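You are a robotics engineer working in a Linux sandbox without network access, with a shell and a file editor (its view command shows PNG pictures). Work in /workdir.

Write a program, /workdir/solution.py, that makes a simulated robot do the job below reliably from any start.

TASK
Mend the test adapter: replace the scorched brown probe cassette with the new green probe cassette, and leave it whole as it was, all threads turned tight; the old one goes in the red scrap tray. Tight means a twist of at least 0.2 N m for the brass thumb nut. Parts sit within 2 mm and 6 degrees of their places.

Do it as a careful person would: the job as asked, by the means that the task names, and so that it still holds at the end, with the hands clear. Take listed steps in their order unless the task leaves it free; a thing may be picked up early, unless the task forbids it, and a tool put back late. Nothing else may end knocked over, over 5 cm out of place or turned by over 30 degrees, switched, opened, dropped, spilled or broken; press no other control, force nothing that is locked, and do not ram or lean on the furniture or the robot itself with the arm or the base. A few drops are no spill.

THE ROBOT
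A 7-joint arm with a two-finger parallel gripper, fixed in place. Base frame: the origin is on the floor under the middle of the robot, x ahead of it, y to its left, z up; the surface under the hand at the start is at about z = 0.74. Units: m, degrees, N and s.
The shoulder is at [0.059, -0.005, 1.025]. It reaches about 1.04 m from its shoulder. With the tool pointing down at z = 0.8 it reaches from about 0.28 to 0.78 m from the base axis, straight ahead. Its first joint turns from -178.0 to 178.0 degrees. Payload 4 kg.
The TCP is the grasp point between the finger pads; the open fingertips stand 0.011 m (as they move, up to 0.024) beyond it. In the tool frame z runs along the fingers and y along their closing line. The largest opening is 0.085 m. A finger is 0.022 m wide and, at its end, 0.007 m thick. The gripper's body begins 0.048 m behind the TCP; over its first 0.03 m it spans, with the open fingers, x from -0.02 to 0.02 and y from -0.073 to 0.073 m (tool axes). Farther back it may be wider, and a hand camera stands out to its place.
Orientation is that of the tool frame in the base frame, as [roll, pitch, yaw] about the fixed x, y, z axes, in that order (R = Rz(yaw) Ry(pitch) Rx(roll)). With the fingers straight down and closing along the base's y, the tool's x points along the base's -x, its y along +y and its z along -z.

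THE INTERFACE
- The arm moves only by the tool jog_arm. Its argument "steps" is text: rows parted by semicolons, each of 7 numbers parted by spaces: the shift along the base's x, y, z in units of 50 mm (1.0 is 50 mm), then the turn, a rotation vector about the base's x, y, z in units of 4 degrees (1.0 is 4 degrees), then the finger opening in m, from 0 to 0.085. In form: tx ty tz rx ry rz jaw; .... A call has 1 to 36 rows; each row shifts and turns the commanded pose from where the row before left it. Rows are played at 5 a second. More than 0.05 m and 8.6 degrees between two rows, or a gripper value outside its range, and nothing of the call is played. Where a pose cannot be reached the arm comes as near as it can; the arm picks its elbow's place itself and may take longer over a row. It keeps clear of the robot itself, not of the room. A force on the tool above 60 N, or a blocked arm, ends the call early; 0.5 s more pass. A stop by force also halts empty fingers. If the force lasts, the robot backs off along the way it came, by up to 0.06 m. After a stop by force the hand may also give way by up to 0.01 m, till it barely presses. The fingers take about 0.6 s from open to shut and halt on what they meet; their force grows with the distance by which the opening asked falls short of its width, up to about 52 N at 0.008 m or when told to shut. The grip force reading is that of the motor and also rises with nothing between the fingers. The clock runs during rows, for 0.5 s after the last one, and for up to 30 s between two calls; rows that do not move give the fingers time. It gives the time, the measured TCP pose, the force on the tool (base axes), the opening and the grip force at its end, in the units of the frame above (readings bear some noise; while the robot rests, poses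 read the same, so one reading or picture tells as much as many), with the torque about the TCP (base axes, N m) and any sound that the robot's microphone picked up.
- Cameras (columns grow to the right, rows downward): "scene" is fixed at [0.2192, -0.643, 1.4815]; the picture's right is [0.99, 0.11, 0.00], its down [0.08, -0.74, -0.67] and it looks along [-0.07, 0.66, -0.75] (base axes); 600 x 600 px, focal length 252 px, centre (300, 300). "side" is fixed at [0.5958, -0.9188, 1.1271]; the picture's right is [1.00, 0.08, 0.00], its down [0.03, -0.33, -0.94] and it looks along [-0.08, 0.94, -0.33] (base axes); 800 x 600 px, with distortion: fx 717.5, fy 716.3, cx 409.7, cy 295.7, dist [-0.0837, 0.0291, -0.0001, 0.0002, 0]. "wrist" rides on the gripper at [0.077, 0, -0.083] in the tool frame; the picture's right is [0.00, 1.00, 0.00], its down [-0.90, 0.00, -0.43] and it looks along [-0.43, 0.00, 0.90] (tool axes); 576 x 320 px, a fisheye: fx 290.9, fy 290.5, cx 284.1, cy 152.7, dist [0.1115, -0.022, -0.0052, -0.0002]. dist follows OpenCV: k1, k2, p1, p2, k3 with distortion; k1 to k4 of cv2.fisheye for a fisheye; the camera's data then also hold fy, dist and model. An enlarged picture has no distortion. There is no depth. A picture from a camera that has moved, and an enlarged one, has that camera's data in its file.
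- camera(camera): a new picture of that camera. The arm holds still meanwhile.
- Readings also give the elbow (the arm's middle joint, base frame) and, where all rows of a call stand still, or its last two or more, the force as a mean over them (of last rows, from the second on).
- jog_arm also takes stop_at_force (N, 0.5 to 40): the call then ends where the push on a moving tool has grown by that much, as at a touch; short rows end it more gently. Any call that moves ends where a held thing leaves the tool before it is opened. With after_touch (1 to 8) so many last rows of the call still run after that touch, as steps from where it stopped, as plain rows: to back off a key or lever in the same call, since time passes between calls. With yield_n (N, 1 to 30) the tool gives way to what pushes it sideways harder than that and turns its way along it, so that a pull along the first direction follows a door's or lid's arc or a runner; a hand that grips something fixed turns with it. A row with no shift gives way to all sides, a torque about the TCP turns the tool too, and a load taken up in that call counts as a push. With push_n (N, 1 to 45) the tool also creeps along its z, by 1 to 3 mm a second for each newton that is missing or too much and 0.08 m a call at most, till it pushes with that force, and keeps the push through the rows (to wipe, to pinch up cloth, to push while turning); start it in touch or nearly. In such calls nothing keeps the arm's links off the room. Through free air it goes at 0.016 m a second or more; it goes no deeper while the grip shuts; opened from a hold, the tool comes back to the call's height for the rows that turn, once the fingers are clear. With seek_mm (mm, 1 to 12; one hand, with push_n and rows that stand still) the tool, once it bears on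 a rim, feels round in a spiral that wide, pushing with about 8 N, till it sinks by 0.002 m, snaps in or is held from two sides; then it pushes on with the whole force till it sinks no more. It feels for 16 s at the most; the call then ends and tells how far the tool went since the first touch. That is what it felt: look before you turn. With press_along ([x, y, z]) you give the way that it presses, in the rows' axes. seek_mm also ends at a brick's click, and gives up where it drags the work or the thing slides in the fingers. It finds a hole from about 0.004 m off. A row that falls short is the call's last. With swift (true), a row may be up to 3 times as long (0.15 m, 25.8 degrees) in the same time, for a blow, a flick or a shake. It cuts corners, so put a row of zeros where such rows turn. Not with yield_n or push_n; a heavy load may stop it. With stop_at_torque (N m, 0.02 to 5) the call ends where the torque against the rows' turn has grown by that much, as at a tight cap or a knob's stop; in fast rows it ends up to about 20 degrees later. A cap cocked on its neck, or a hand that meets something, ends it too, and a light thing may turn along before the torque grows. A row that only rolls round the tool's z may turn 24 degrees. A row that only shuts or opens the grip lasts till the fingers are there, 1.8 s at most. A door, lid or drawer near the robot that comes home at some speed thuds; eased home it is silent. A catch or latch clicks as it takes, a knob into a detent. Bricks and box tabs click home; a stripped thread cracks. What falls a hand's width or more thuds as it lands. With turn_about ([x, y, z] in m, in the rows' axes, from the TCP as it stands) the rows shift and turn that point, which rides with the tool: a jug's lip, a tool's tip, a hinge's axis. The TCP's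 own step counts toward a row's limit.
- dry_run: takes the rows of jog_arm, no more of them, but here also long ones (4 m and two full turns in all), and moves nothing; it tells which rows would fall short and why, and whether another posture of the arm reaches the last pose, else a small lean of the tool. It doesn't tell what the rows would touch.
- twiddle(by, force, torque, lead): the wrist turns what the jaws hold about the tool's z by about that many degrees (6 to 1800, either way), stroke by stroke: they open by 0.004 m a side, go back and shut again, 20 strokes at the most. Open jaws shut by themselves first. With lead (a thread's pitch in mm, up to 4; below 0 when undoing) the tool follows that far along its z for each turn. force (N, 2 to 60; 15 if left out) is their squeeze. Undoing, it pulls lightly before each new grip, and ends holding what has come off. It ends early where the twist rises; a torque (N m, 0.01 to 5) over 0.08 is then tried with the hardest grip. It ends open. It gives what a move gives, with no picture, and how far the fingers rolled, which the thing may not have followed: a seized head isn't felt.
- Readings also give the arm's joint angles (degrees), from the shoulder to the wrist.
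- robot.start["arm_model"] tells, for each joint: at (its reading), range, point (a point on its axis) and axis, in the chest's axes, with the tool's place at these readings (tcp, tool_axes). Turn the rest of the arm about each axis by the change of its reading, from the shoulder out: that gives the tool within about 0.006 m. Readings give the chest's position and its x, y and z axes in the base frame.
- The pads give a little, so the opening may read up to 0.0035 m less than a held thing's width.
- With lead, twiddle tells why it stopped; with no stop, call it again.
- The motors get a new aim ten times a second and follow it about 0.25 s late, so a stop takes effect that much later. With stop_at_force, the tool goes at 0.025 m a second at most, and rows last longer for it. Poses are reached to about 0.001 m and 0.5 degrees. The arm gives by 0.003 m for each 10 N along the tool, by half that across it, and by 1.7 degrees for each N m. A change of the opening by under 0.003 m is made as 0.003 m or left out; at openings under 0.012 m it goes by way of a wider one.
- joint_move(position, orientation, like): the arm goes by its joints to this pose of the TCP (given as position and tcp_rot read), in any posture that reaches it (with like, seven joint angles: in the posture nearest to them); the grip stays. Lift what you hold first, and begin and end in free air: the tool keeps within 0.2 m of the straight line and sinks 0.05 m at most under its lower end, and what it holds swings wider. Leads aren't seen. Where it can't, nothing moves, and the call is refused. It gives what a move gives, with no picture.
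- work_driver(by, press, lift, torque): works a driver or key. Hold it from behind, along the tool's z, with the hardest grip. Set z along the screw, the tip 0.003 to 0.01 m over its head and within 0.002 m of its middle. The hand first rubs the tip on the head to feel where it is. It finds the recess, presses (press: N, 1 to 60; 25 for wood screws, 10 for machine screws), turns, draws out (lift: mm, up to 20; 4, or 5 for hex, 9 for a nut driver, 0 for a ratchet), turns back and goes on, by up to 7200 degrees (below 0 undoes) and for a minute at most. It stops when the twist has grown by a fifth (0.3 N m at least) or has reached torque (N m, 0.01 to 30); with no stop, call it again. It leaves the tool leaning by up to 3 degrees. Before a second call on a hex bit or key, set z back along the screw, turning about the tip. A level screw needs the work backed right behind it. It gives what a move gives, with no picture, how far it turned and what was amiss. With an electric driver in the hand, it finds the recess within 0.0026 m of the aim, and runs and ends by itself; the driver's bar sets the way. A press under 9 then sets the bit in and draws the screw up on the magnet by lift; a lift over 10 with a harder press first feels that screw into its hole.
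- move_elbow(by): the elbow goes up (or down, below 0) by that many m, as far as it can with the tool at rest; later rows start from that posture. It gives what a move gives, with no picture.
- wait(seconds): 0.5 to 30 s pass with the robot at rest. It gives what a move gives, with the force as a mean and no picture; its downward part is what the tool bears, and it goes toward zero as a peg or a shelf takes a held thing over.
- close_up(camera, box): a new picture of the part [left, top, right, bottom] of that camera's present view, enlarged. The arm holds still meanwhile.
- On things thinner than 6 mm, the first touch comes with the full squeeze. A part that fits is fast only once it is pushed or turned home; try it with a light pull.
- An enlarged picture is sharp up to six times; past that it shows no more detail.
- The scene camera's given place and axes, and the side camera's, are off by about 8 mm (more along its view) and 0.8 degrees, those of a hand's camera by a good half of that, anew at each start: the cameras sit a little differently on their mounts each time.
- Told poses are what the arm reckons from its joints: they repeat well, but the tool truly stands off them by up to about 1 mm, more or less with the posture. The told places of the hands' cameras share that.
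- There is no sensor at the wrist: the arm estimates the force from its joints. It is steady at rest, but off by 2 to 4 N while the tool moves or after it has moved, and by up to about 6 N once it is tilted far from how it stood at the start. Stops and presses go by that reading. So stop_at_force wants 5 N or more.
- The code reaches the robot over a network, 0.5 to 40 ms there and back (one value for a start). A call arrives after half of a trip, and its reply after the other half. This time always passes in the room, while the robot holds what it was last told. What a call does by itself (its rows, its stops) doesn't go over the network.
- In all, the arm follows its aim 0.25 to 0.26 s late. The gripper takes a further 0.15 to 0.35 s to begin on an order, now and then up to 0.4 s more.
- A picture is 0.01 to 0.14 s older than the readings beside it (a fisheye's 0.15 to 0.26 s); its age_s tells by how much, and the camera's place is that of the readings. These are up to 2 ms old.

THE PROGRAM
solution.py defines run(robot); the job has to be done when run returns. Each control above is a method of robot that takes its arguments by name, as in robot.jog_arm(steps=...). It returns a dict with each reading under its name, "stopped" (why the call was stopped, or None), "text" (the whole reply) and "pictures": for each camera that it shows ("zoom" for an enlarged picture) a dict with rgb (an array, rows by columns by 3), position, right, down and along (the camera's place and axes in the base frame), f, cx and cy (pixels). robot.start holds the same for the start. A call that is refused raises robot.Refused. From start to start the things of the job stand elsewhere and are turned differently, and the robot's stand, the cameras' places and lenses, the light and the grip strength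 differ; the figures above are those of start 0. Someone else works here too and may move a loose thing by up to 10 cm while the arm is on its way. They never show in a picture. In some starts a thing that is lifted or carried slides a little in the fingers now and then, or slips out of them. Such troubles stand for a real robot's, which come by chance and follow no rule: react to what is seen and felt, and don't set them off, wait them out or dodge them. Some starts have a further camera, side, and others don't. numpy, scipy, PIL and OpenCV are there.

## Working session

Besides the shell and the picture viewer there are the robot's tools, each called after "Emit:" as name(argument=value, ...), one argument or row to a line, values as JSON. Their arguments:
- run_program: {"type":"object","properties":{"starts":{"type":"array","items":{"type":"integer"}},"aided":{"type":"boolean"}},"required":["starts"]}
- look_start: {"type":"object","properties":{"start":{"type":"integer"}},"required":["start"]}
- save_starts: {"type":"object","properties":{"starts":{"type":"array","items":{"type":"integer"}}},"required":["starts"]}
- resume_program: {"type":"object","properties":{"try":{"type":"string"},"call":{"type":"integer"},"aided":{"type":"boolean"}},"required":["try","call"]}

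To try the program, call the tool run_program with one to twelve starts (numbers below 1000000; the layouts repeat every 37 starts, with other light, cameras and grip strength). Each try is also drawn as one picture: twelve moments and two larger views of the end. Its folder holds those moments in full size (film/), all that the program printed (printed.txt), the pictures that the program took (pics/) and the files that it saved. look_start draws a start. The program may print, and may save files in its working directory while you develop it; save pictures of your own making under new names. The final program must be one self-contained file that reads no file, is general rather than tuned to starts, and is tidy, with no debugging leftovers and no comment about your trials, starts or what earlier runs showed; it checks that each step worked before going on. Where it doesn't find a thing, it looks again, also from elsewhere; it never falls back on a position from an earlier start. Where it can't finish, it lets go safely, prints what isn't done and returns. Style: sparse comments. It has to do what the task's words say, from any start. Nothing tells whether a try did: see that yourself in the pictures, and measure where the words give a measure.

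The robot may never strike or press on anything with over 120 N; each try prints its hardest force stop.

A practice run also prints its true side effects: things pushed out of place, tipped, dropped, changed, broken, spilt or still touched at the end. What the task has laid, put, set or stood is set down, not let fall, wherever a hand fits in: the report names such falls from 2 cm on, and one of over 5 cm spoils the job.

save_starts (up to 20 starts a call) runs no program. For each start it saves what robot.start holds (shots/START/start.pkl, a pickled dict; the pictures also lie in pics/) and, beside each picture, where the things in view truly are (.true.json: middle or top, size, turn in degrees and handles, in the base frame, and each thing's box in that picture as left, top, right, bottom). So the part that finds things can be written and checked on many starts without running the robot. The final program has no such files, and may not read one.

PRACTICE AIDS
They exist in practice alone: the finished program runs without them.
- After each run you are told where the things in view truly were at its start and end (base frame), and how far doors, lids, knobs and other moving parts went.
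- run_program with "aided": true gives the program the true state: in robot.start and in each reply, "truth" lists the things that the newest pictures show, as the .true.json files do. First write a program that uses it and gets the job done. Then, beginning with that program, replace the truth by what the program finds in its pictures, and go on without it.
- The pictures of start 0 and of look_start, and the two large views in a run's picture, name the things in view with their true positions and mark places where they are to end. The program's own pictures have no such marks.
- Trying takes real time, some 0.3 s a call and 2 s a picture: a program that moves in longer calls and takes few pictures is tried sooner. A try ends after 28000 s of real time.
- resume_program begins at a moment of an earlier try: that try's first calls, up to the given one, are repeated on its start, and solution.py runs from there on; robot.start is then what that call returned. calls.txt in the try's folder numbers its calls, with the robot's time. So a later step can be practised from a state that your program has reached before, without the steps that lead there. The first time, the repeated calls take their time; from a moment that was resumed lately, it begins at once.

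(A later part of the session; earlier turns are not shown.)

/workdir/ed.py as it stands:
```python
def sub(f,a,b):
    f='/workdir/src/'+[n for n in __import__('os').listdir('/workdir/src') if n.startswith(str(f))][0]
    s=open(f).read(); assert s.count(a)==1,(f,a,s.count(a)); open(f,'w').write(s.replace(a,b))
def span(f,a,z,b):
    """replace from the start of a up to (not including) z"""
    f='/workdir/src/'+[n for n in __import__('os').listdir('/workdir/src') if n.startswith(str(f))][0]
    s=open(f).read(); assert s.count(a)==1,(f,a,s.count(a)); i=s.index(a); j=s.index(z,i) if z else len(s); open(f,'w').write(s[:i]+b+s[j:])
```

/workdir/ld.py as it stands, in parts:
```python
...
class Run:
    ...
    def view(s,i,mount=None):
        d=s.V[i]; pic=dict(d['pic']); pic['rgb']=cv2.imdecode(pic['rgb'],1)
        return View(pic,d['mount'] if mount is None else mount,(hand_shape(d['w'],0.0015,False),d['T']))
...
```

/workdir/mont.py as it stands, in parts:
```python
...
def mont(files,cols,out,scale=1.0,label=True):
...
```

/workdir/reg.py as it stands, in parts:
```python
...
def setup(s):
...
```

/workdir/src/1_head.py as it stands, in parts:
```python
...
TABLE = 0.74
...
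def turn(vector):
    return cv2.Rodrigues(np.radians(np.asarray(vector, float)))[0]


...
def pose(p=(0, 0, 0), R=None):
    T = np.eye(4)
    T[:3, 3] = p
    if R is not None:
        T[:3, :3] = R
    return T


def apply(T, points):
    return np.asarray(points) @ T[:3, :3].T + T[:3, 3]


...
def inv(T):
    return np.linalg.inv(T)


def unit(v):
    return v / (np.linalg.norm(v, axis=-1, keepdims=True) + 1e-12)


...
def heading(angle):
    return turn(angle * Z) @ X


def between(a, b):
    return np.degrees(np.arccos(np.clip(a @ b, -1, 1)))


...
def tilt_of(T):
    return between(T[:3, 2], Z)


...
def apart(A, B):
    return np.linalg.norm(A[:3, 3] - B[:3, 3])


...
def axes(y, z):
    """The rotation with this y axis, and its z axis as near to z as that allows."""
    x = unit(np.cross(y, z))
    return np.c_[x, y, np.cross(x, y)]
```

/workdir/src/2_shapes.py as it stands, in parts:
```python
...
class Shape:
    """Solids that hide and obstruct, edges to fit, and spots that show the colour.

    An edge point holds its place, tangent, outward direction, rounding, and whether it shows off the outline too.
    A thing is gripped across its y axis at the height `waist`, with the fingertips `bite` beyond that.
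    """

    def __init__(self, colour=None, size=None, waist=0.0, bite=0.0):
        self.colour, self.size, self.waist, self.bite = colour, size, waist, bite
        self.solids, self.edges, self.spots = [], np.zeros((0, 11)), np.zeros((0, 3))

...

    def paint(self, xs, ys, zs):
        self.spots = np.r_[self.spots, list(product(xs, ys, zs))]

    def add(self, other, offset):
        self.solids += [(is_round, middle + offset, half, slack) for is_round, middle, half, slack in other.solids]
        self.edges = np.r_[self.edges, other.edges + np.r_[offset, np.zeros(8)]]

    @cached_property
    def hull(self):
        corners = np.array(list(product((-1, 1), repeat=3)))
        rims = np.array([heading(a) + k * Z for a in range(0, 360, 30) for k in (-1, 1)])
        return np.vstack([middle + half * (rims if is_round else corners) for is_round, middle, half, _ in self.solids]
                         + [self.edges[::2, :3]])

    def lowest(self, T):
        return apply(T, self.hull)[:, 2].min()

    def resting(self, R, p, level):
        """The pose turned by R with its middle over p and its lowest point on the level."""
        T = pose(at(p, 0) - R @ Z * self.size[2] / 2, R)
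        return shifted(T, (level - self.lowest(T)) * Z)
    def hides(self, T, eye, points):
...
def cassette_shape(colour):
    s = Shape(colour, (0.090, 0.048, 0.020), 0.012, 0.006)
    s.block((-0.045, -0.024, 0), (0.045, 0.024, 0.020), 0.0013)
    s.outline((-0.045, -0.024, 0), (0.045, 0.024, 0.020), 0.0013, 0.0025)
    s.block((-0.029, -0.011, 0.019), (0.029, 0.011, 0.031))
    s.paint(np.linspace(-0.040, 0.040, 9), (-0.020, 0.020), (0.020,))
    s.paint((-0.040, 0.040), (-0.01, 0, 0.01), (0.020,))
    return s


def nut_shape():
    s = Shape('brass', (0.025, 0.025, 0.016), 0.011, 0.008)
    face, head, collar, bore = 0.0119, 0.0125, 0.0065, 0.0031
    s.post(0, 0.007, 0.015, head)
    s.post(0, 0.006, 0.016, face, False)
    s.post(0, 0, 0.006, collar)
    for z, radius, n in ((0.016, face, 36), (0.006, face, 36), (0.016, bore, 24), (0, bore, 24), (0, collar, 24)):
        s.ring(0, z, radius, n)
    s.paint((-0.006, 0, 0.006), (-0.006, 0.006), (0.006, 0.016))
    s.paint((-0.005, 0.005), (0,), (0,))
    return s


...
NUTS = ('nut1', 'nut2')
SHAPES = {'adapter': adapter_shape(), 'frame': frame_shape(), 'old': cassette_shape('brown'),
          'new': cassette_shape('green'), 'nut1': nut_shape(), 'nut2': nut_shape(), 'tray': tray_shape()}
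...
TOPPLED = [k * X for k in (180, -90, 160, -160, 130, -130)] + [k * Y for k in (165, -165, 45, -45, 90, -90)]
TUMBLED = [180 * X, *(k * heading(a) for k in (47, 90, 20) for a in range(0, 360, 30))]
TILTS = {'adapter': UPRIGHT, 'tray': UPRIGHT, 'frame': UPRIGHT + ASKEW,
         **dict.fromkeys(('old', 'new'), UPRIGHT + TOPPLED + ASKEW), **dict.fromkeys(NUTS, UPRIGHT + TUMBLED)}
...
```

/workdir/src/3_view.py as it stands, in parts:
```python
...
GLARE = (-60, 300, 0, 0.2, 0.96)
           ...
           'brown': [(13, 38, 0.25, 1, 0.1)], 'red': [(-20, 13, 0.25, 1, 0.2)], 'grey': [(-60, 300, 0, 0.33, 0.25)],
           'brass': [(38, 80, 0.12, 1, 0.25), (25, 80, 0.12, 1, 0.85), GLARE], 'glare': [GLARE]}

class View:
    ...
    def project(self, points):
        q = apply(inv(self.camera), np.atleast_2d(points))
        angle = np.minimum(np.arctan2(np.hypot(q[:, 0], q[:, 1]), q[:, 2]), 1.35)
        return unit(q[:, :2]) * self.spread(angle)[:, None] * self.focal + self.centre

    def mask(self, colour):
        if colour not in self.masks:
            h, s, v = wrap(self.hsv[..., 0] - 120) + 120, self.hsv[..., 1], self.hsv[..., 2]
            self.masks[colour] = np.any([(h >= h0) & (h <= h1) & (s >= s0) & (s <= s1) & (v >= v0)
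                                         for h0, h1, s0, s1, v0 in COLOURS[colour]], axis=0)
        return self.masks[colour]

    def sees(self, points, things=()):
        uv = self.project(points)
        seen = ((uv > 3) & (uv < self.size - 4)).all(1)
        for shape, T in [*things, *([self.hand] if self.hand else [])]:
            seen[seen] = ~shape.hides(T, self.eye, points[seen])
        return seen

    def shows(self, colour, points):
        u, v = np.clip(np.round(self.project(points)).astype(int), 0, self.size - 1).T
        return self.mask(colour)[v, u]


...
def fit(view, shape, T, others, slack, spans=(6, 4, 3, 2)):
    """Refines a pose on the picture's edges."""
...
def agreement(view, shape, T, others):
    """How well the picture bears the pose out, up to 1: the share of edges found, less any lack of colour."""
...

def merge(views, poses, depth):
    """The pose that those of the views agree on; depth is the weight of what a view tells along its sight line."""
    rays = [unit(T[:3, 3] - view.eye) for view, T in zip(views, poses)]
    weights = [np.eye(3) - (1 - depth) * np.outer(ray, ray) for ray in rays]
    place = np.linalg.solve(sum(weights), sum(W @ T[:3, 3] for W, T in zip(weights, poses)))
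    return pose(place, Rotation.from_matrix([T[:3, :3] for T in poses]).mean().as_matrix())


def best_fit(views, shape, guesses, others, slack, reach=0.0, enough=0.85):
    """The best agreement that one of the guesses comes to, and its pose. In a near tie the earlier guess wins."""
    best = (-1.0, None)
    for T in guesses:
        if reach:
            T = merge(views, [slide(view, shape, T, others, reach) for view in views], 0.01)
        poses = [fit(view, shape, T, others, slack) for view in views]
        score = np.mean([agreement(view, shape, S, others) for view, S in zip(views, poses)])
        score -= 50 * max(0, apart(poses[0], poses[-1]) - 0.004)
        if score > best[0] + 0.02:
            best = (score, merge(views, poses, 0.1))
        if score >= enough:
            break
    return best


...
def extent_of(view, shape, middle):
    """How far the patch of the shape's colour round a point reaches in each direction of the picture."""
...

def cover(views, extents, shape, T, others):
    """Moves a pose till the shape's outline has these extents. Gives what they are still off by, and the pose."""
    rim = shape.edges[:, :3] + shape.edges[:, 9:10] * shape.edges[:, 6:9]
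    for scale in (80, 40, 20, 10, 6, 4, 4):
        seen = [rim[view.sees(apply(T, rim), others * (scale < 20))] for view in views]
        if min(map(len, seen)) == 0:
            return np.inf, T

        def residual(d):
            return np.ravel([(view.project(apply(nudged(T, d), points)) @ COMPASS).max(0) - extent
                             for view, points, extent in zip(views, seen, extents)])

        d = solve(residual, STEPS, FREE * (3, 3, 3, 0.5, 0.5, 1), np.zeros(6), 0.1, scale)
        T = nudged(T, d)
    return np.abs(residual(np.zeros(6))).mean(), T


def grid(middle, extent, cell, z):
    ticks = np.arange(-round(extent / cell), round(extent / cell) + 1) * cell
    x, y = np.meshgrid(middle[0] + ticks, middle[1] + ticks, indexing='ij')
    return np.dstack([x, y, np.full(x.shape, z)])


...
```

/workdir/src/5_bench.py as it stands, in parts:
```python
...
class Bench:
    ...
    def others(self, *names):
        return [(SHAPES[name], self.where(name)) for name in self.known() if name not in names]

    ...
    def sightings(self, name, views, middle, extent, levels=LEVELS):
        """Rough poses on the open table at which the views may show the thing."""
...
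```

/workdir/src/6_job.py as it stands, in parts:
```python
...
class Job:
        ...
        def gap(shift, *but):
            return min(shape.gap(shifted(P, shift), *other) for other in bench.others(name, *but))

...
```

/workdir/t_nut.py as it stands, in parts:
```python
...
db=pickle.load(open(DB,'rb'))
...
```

View /workdir/tmp/a.png

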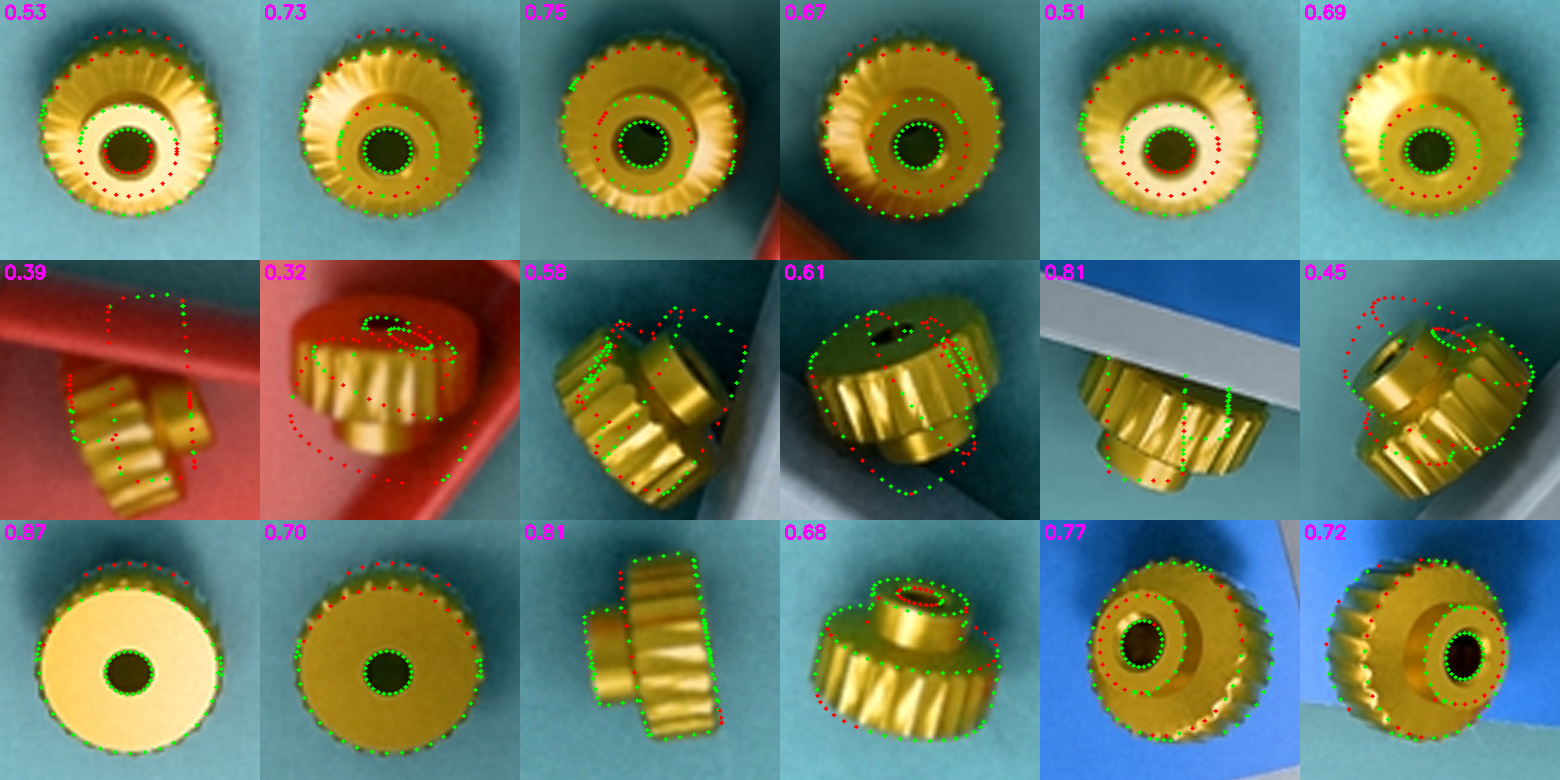

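```bash
cd /workdir && python3 - <<'EOF'
from ed import *
sub(2,'''    """Solids that hide and obstruct, edges to fit, and spots that show the colour.
''','''    """Solids that hide and obstruct, edges to fit, spots that show the colour, and marks that look plain or busy.
''')
sub(2,"self.solids, self.edges, self.spots = [], np.zeros((0, 11)), np.zeros((0, 3))","self.solids, self.edges, self.spots, self.marks = [], np.zeros((0, 11)), np.zeros((0, 3)), np.zeros((0, 4))")
sub(2,'''    s.paint((-0.040, 0.040), (-0.01, 0, 0.01), (0.020,))
''','''    s.paint((-0.040, 0.040), (-0.01, 0, 0.01), (0.020,))
    s.marks = np.array([(x, y, z, z > 0) for x in np.linspace(-0.025, 0.025, 11) for y in (-0.008, 0, 0.008)
                        for z in (0, 0.031)])
''')
sub(2,'''    s.paint((-0.005, 0.005), (0,), (0,))
''','''    s.paint((-0.005, 0.005), (0,), (0,))
    s.marks = np.array([(*r * heading(a)[:2], 0.016, False) for r in (0.006, 0.0075, 0.009) for a in range(0, 360, 20)])
''')
sub(2,"TUMBLED = [180 * X, *(k * heading(a) for k in (47, 90, 20) for a in range(0, 360, 30))]","TUMBLED = [180 * X, *(k * heading(a) for k in (90, 47, 20, 68, 113, 135, 160) for a in range(0, 360, 15))]")
sub(3,"'brass': [(38, 80, 0.12, 1, 0.25), (25, 80, 0.12, 1, 0.85), GLARE]","'brass': [(38, 80, 0.12, 1, 0.25), (25, 80, 0.12, 1, 0.85), (38, 105, 0.5, 1, 0.1), GLARE]")
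sub(3,'''    def sees(self, points, things=()):''','''    @cached_property
    def busy(self):
        change = np.hypot(*np.gradient(cv2.GaussianBlur(self.rgb, (0, 0), 1), axis=(0, 1))).max(2)
        return ndimage.maximum_filter(change / (ndimage.uniform_filter(self.rgb.max(2), 11) + 40) > 0.022, 9)

    def sees(self, points, things=()):''')
sub(3,'''    def shows(self, colour, points):
        u, v = np.clip(np.round(self.project(points)).astype(int), 0, self.size - 1).T
        return self.mask(colour)[v, u]
''','''    def pixels(self, points):
        return tuple(np.clip(np.round(self.project(points)).astype(int), 0, self.size - 1).T[::-1])

    def shows(self, colour, points):
        return self.mask(colour)[self.pixels(points)]
''')
sub(3,'''def merge(views, poses, depth):''','''def overlap(view, shape, T, others):
    """How well the shape's outline takes in its colour and leaves out the ground, up to 1."""
    middle, radius = apply(T, shape.size[2] / 2 * Z), 0.65 * np.linalg.norm(shape.size)
    ray = unit(middle - view.eye)
    points = middle + grid((0, 0), radius, radius / 16, 0).reshape(-1, 3) @ axes(unit(np.cross(X, ray)), ray).T
    points = points[view.sees(points - 0.25 * shape.size[1] * ray, others)]
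    inside, own = shape.hides(T, view.eye, 2 * points - view.eye), view.shows(shape.colour, points)
    ground = np.any([view.shows(colour, points) for colour in ('table', 'grey', 'blue')], axis=0) & ~own
    return (inside & own).sum() / max((inside & ground).sum() + own.sum(), 1)


def likeness(view, shape, T, others):
    """A stricter agreement, to tell the ways apart in which a thing may lie."""
    marks = apply(T, shape.marks[:, :3])
    seen = view.sees(marks, [(shape, T), *others])
    wrong = (view.busy[view.pixels(marks[seen])] != shape.marks[seen, 3]).sum() / max(seen.sum(), 10)
    support = min([shape.lowest(T) - TABLE] + [max(0, shape.gap(T, *other)) for other in others])
    return (agreement(view, shape, T, others) + overlap(view, shape, T, others) - 0.5 * wrong) / 2 - 20 * max(0, abs(support) - 0.0015)


def merge(views, poses, depth):''')
sub(3,"def best_fit(views, shape, guesses, others, slack, reach=0.0, enough=0.85):","def best_fit(views, shape, guesses, others, slack, reach=0.0, enough=0.85, judge=agreement):")
sub(3,"score = np.mean([agreement(view, shape, S, others) for","score = np.mean([judge(view, shape, S, others) for")
sub(3,"def cover(views, extents, shape, T, others):","def cover(views, extents, shape, T, others, slack):")
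sub(3,"FREE * (3, 3, 3, 0.5, 0.5, 1), np.zeros(6), 0.1, scale)","slack, np.zeros(6), 0.1, scale)")
EOF
cat > t_nut2.py <<'EOF'
from t_nut import *
import sys
def hyps(k):
    s=db[k]; j,b,vs=setup(s); name=s['name']; shape=SHAPES[name]; others=b.others(name)
    middle=apply(s['rough'],shape.size[2]/2*Z)
    spots=b.sightings(name,vs,middle,0.05+shape.size[0]/2)[:1]
    if not spots or s['truth'] is None: return k,None
    lift=pose(shape.size[2]/2*Z); T0=spots[0]
    ext=[extent_of(v,shape,apply(T0,lift[:3,3])) for v in vs]
    if any(e is None for e in ext): return k,None
    out=[]
    for tilt in TILTS[name]:
        r,T=cover(vs,ext,shape,T0@lift@pose(R=turn(tilt))@inv(lift),others,np.array([.03,.03,.03,.3,.3,.3]))
        o0=np.mean([overlap(v,shape,T,others) for v in vs])
        Ps=[fit(v,shape,T,others,np.array([.002,.002,.002,3,3,3])) for v in vs]
        f=[]
        for v,P in zip(vs,Ps):
            marks=apply(P,shape.marks[:,:3]); seen=v.sees(marks,[(shape,P),*others])
            f.append((agreement(v,shape,P,others),overlap(v,shape,P,others),(v.busy[v.pixels(marks[seen])]!=shape.marks[seen,3]).sum()/max(seen.sum(),10)))
        P=merge(vs,Ps,0.1)
        sup=min([shape.lowest(P)-TABLE]+[max(0,shape.gap(P,*o)) for o in others])
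        out.append(dict(t0=np.linalg.norm(tilt),r=r,o0=o0,f=np.mean(f,0),sup=sup,P=P,Ps=Ps,ap=apart(*Ps)))
    return k,out
if __name__=='__main__':
    keys=[k for k,s in db.items() if s['name'] in NUTS]
    with Pool(2) as p: H=dict(p.map(hyps,keys,1))
    pickle.dump(H,open('tmp/H.pkl','wb'))
EOF
export OMP_NUM_THREADS=1 OPENBLAS_NUM_THREADS=1; time python3 t_nut2.py
cat > t_nut3.py <<'EOF'
from t_nut import *
H=pickle.load(open('tmp/H.pkl','rb'))
def sc(h): return (h['f'][0]+h['f'][1]-0.5*h['f'][2])/2-20*max(0,abs(h['sup'])-.0015)
def show(h,t):
    e=(apply(h['P'],.008*Z)-t[0])*1e3
    return '%.2f[e%.2f o%.2f w%.2f s%.1f] t%.0f d%.1f'%(sc(h),*h['f'],h['sup']*1e3,tilt_of(h['P']),np.linalg.norm(e))
for k,hs in H.items():
    t=db[k]['truth']
    if hs is None: print(k,None); continue
    hs=sorted(hs,key=lambda h:-sc(h)); b=hs[0]
    alt=next(h for h in hs if between(h['P'][:3,2],b['P'][:3,2])>18)
    print(k[4:].replace('start',''),'T',t[2],'|',show(b,t),'|',show(alt,t),'| rank r',sum(h['r']<b['r'] for h in hs),'o',sum(h['o0']>b['o0'] for h in hs))
EOF
python3 t_nut3.py
```

```text
1:17 T 0 | 0.75[e0.83 o0.91 w0.46 s0.0] t1 d1.8 | 0.69[e0.41 o0.98 w0.00 s0.0] t161 d5.7 | rank r 75 o 34
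1:26 T 0 | 0.73[e0.83 o0.97 w0.67 s-0.6] t0 d1.4 | 0.71[e0.52 o0.98 w0.00 s3.4] t161 d6.9 | rank r 46 o 18
1:68 T 0 | 0.72[e0.79 o0.86 w0.44 s0.0] t1 d1.5 | 0.67[e0.45 o0.89 w0.00 s0.0] t161 d6.9 | rank r 79 o 19
1:84 T 0 | 0.73[e0.78 o0.90 w0.43 s0.0] t0 d1.4 | 0.67[e0.45 o0.89 w0.00 s0.0] t161 d6.5 | rank r 81 o 13
1:100 T 0 | 0.72[e0.81 o0.89 w0.50 s0.0] t1 d1.5 | 0.68[e0.45 o0.92 w0.00 s0.0] t162 d6.5 | rank r 79 o 44
1:109 T 0 | 0.70[e0.46 o0.94 w0.00 s0.0] t161 d6.2 | 0.69[e0.77 o0.89 w0.56 s0.0] t1 d1.5 | rank r 17 o 19
1:115 T 0 | 0.71[e0.78 o0.88 w0.47 s0.0] t1 d1.4 | 0.66[e0.44 o0.89 w0.00 s0.0] t162 d7.2 | rank r 79 o 9
2:62 T 0 | 0.71[e0.80 o0.92 w0.61 s0.0] t0 d1.1 | 0.70[e0.44 o0.96 w0.00 s1.1] t161 d7.5 | rank r 81 o 32
10:13 T 90 | 0.73[e0.48 o0.99 w0.00 s-1.9] t136 d5.9 | 0.71[e0.43 o0.98 w0.00 s-0.4] t160 d7.4 | rank r 129 o 100
15:13 T 180 | 0.81[e0.66 o0.96 w0.00 s-1.0] t178 d1.0 | 0.76[e0.60 o0.96 w0.00 s-2.7] t158 d2.1 | rank r 63 o 7
15:21 T 45 | 0.72[e0.60 o0.85 w0.00 s-1.8] t135 d3.3 | 0.71[e0.54 o0.88 w0.00 s-1.4] t137 d2.6 | rank r 73 o 87
15:85 T 157 | 0.79[e0.70 o0.89 w0.00 s0.0] t158 d0.9 | 0.75[e0.59 o0.91 w0.00 s0.0] t159 d1.0 | rank r 78 o 17
016_start15:102 None
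15:104 T 90 | 0.76[e0.65 o0.87 w0.00 s0.0] t161 d4.3 | 0.75[e0.64 o0.87 w0.00 s0.0] t160 d3.1 | rank r 52 o 38
3:15 T 0 | 0.71[e0.53 o0.98 w0.00 s3.7] t162 d7.3 | 0.70[e0.78 o0.98 w0.71 s-0.2] t0 d1.5 | rank r 5 o 21
3:86 T 0 | 0.73[e0.56 o0.98 w0.00 s3.5] t161 d7.2 | 0.71[e0.81 o0.96 w0.70 s-0.3] t0 d1.4 | rank r 5 o 6
3:103 T 180 | 0.80[e0.65 o0.95 w0.00 s-0.5] t178 d1.7 | 0.75[e0.57 o0.95 w0.00 s-2.2] t158 d2.7 | rank r 64 o 13
3:113 T 138 | 0.82[e0.76 o0.88 w0.00 s0.0] t138 d1.4 | 0.73[e0.57 o0.89 w0.00 s0.0] t162 d2.6 | rank r 50 o 6
3:120 T 134 | 0.83[e0.77 o0.89 w0.00 s0.0] t136 d1.3 | 0.73[e0.57 o0.90 w0.00 s0.0] t164 d2.5 | rank r 47 o 6
3:127 T 134 | 0.85[e0.80 o0.90 w0.00 s0.0] t136 d1.5 | 0.73[e0.57 o0.90 w0.00 s0.0] t164 d2.3 | rank r 33 o 16
36:13 T 180 | 0.88[e0.79 o0.96 w0.00 s1.2] t180 d1.8 | 0.81[e0.66 o0.96 w0.00 s-0.4] t159 d4.1 | rank r 48 o 38
36:81 T 180 | 0.87[e0.82 o0.96 w0.00 s2.6] t180 d3.2 | 0.81[e0.67 o0.95 w0.00 s0.9] t159 d5.4 | rank r 35 o 9
36:88 T 180 | 0.89[e0.81 o0.98 w0.00 s1.6] t180 d2.5 | 0.81[e0.67 o0.95 w0.00 s-0.0] t159 d4.6 | rank r 30 o 28
36:95 T 180 | 0.88[e0.79 o0.97 w0.00 s1.1] t180 d1.3 | 0.80[e0.65 o0.95 w0.00 s-0.5] t159 d3.6 | rank r 32 o 16
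36:99 T 180 | 0.89[e0.82 o0.95 w0.00 s0.4] t180 d1.1 | 0.81[e0.67 o0.95 w0.00 s-1.3] t159 d2.9 | rank r 48 o 6
4:85 T 180 | 0.78[e0.61 o0.96 w0.00 s-0.7] t179 d0.9 | 0.78[e0.63 o0.96 w0.00 s-2.2] t159 d1.6 | rank r 83 o 43
4:101 T 90 | 0.78[e0.85 o0.96 w0.50 s-0.8] t91 d1.7 | 0.68[e0.50 o0.86 w0.00 s-0.8] t111 d1.0 | rank r 1 o 0
016_start4:106 None
4:131 T 0 | 0.00[e0.00 o0.00 w0.00 s0.0] t0 d54.2 | 0.00[e0.00 o0.00 w0.00 s0.0] t180 d49.7 | rank r 0 o 0
6:78 T 0 | 0.71[e0.80 o0.98 w0.72 s0.9] t1 d1.5 | 0.68[e0.41 o0.96 w0.00 s1.4] t134 d7.8 | rank r 61 o 25
6:95 T 180 | 0.79[e0.62 o0.96 w0.00 s0.5] t178 d2.2 | 0.78[e0.61 o0.96 w0.00 s-1.5] t159 d3.8 | rank r 70 o 1
6:129 T 90 | 0.73[e0.79 o0.92 w0.50 s0.0] t91 d2.4 | 0.73[e0.56 o0.90 w0.00 s0.0] t160 d3.7 | rank r 0 o 0
016_start8:15 None
016_start8:17 None
8:34 T 0 | 0.69[e0.51 o0.97 w0.00 s3.8] t161 d7.5 | 0.69[e0.44 o0.93 w0.00 s0.2] t134 d7.0 | rank r 5 o 3
real	4m4.895s
user	8m0.338s
sys	0m0.828s
```

```bash
cd /workdir && python3 - <<'EOF'
from t_nut import *
ims=[]
for k,half in [('016_start3:15',.02),('016_start3:103',.02),('016_start36:81',.02),('016_start4:101',.02),('016_start12:31',.06),('016_start10:48',.06),('016_start10:35',.06)]:
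    s=db[k]; j,b,vs=setup(s); view=vs[0]; c=np.array(s['truth'][0]); n=220
    uv=view.project(c)[0]; r=view.focal[0]*half/np.linalg.norm(c-view.eye); sc=n/2/r; M=np.array([[sc,0,n/2-sc*uv[0]],[0,sc,n/2-sc*uv[1]]])
    ch=np.hypot(*np.gradient(cv2.GaussianBlur(view.rgb,(0,0),1),axis=(0,1))).max(2)/(ndimage.uniform_filter(view.rgb.max(2),11)+40)
    print(k,'px/mm %.1f'%(r/half/1e3))
    ims.append(np.vstack([cv2.warpAffine(im,M,(n,n)) for im in (view.picture['rgb'][:,:,::-1].copy(),cv2.applyColorMap(np.uint8(np.clip(ch/0.05,0,1)*255),cv2.COLORMAP_JET))]))
mont(ims,7,'tmp/a.png',1,label=False)
EOF
```

```text
016_start3:15 px/mm 2.1
016_start3:103 px/mm 2.1
016_start36:81 px/mm 2.1
016_start4:101 px/mm 2.1
016_start12:31 px/mm 2.1
016_start10:48 px/mm 2.1
016_start10:35 px/mm 2.1
```

View /workdir/tmp/a.png

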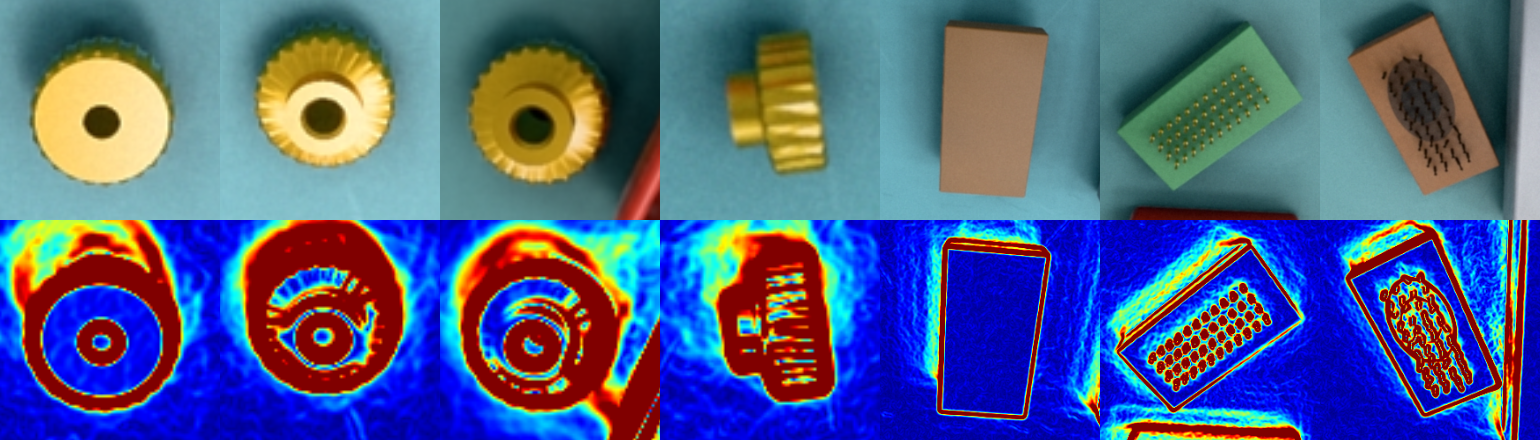

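```bash
cd /workdir && python3 ev.py 8 | tail -22 | grep -v "choose NoWay" | cut -c1-170; echo; python3 ev.py 3 | grep -v "choose NoWay" | sed -n 8,24p | cut -c1-150; echo; python3 ev.py 15 | grep -B3 -A3 "clamping frame" | cut -c1-190; grep -n "fingers missed" -B7 runs/016_start8/log.txt | head -9 | cut -c1-170
```

```text
638 > dislodge frame
650 ! take NoWay('no way to reach it')
674 rec frame True [v78 v79] blue score 0.97 <0.6554 0.0362 0.7407 y116.2 t1.2> TRUTH [([0.655, 0.036, 0.745], -64.0, 0)]
675 > put_on frame
680 > dislodge frame
692 ! take NoWay('no way to reach it')
716 rec frame True [v82 v83] blue score 0.91 <0.6459 0.0836 0.7406 y112.3 t0.4> TRUTH [([0.645, 0.083, 0.745], -68.0, 0)]
717 > put_on frame
734 ! shut_on Trouble('the fingers missed the clamping frame')
739 OOR ': "row 1 (row 1: the 
741 ! free_hand Trouble('the arm falls short')
767 rec frame True [v88 v89] blue score 0.93 <0.6355 0.0783 0.7401 y115.1 t2.7> TRUTH [([0.635, 0.078, 0.745], -65.0, 0)]
768 > put_on frame
773 > dislodge frame
785 ! take NoWay('no way to reach it')
810 rec frame True [v92 v93] blue score 0.94 <0.6562 0.0367 0.7404 y113.6 t2.1> TRUTH [([0.656, 0.036, 0.745], -66.0, 0)]
811 > put_on frame
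816 > dislodge frame
827 ! take NoWay('no way to reach it')

263 DROP frame
291 rec frame True [v28 v29] blue score 0.96 <0.5168 -0.1685 0.7593 y19.7 t47.2> TRUTH [([0.514, -0.165, 0.763], -160.0, 47)]
292 > take_off frame
297 > dislodge frame
310 ! take NoWay('no way to reach it')
334 rec frame True [v32 v33] blue score 0.97 <0.5038 -0.1526 0.7556 y27.8 t35.5> TRUTH [([0.501, -0.15, 0.76], -152.0, 35)]
335 > take_off frame
362 > park frame
387 > release frame <0.4302 -0.4501 0.7400 y-50.6 t0.0> table
395 > scrap
439 DROP old <
466 rec old True [v45 v46] brown score 0.99 <0.5241 -0.1401 0.7397 y17.4 t0.3> TRUTH [([0.523, -0.14, 0.755], -162.0, 0)]
467 > scrap
476 > dislodge old
487 ! take NoWay('no way to reach it')
514 rec old True [v50 v51] brown score 0.99 <0.5066 -0.1308 0.7400 y26.4 t0.0> TRUTH [([0.505, -0.131, 0.755], -153.0, 0)]
515 > scrap

235 DROP frame
260 rec frame True [v28 v29] blue score 0.98 <0.4973 0.0037 0.7700 y123.7 t23.4> TRUTH [([0.498, 0.005, 0.775], -57.0, 24)]
261 > take_off frame
270 ! approach Trouble('the clamping frame is not where it should be')  | [v30] blue score 0.26 <0.5090 0.0155 0.7700 y124.3 t20.8> d [11.7, 11.8, -0.0]
295 rec frame True [v33 v34] blue score 0.94 <0.4982 0.0345 0.7596 y124.3 t13.2> TRUTH [([0.498, 0.035, 0.765], -56.0, 13)]
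296 > take_off frame
322 > park frame
352 ! feel Trouble('the clamping frame does not show in the fingers')  | [v39] blue score -0.47 <0.6796 0.1800 0.8287 y-163.8 t0.6> d [-0.2, -0.0, -8.2]
378 rec frame True [v42 v43] blue score 0.98 <0.4526 0.2863 0.7399 y39.6 t0.7> TRUTH [([0.453, 0.286, 0.745], 39.0, 0)]
379 > scrap
432 > release old <0.5744 -0.3400 0.7440 y90.1 t0.0> tray
596-      . jog_arm 3 t 955.5 [0.6469, 0.0862, 0.8612] [170.8, -9.9, -65.9] F [-1.7, -0.3, 0.7] w 0.064 J3 35.4 J7 -67.4  
597-      . jog_arm 15 8 t 959.0 [0.6469, 0.0859, 0.7994] [170.8, -9.9, -65.9] F [-0.9, 0.4, -0.1] w 0.064 J3 34.0 J7 -67.6  
598-      . jog_arm 9 8 t 961.4 [0.6468, 0.0861, 0.7691] [170.8, -9.9, -65.9] F [1.0, 1.0, -0.5] w 0.064 J3 33.3 J7 -67.7  
599-    > shut_on frame
600-      . close_up v71
601-      fit [v71] blue n 3 score 0.88 <0.6456 0.0829 0.7400 y114.2 t0.0> d [-0.0, 0.9, 0.0] (0.1s)
602-      . jog_arm 3 t 963.7 [0.6524, 0.0882, 0.7713] [171.9, -10.0, -64.3] F [8.7, 2.3, 0.2] w 0.0144 J3 33.0 J7 -66.3  
603:    ! shut_on Trouble('the fingers missed the clamping frame')
604:  ! take Trouble('the fingers missed the clamping frame')
```

```bash
cd /workdir && python3 ld.py 016_start8 3 0.6 74 75 76 77 78 82
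```

```text
(no output)
```

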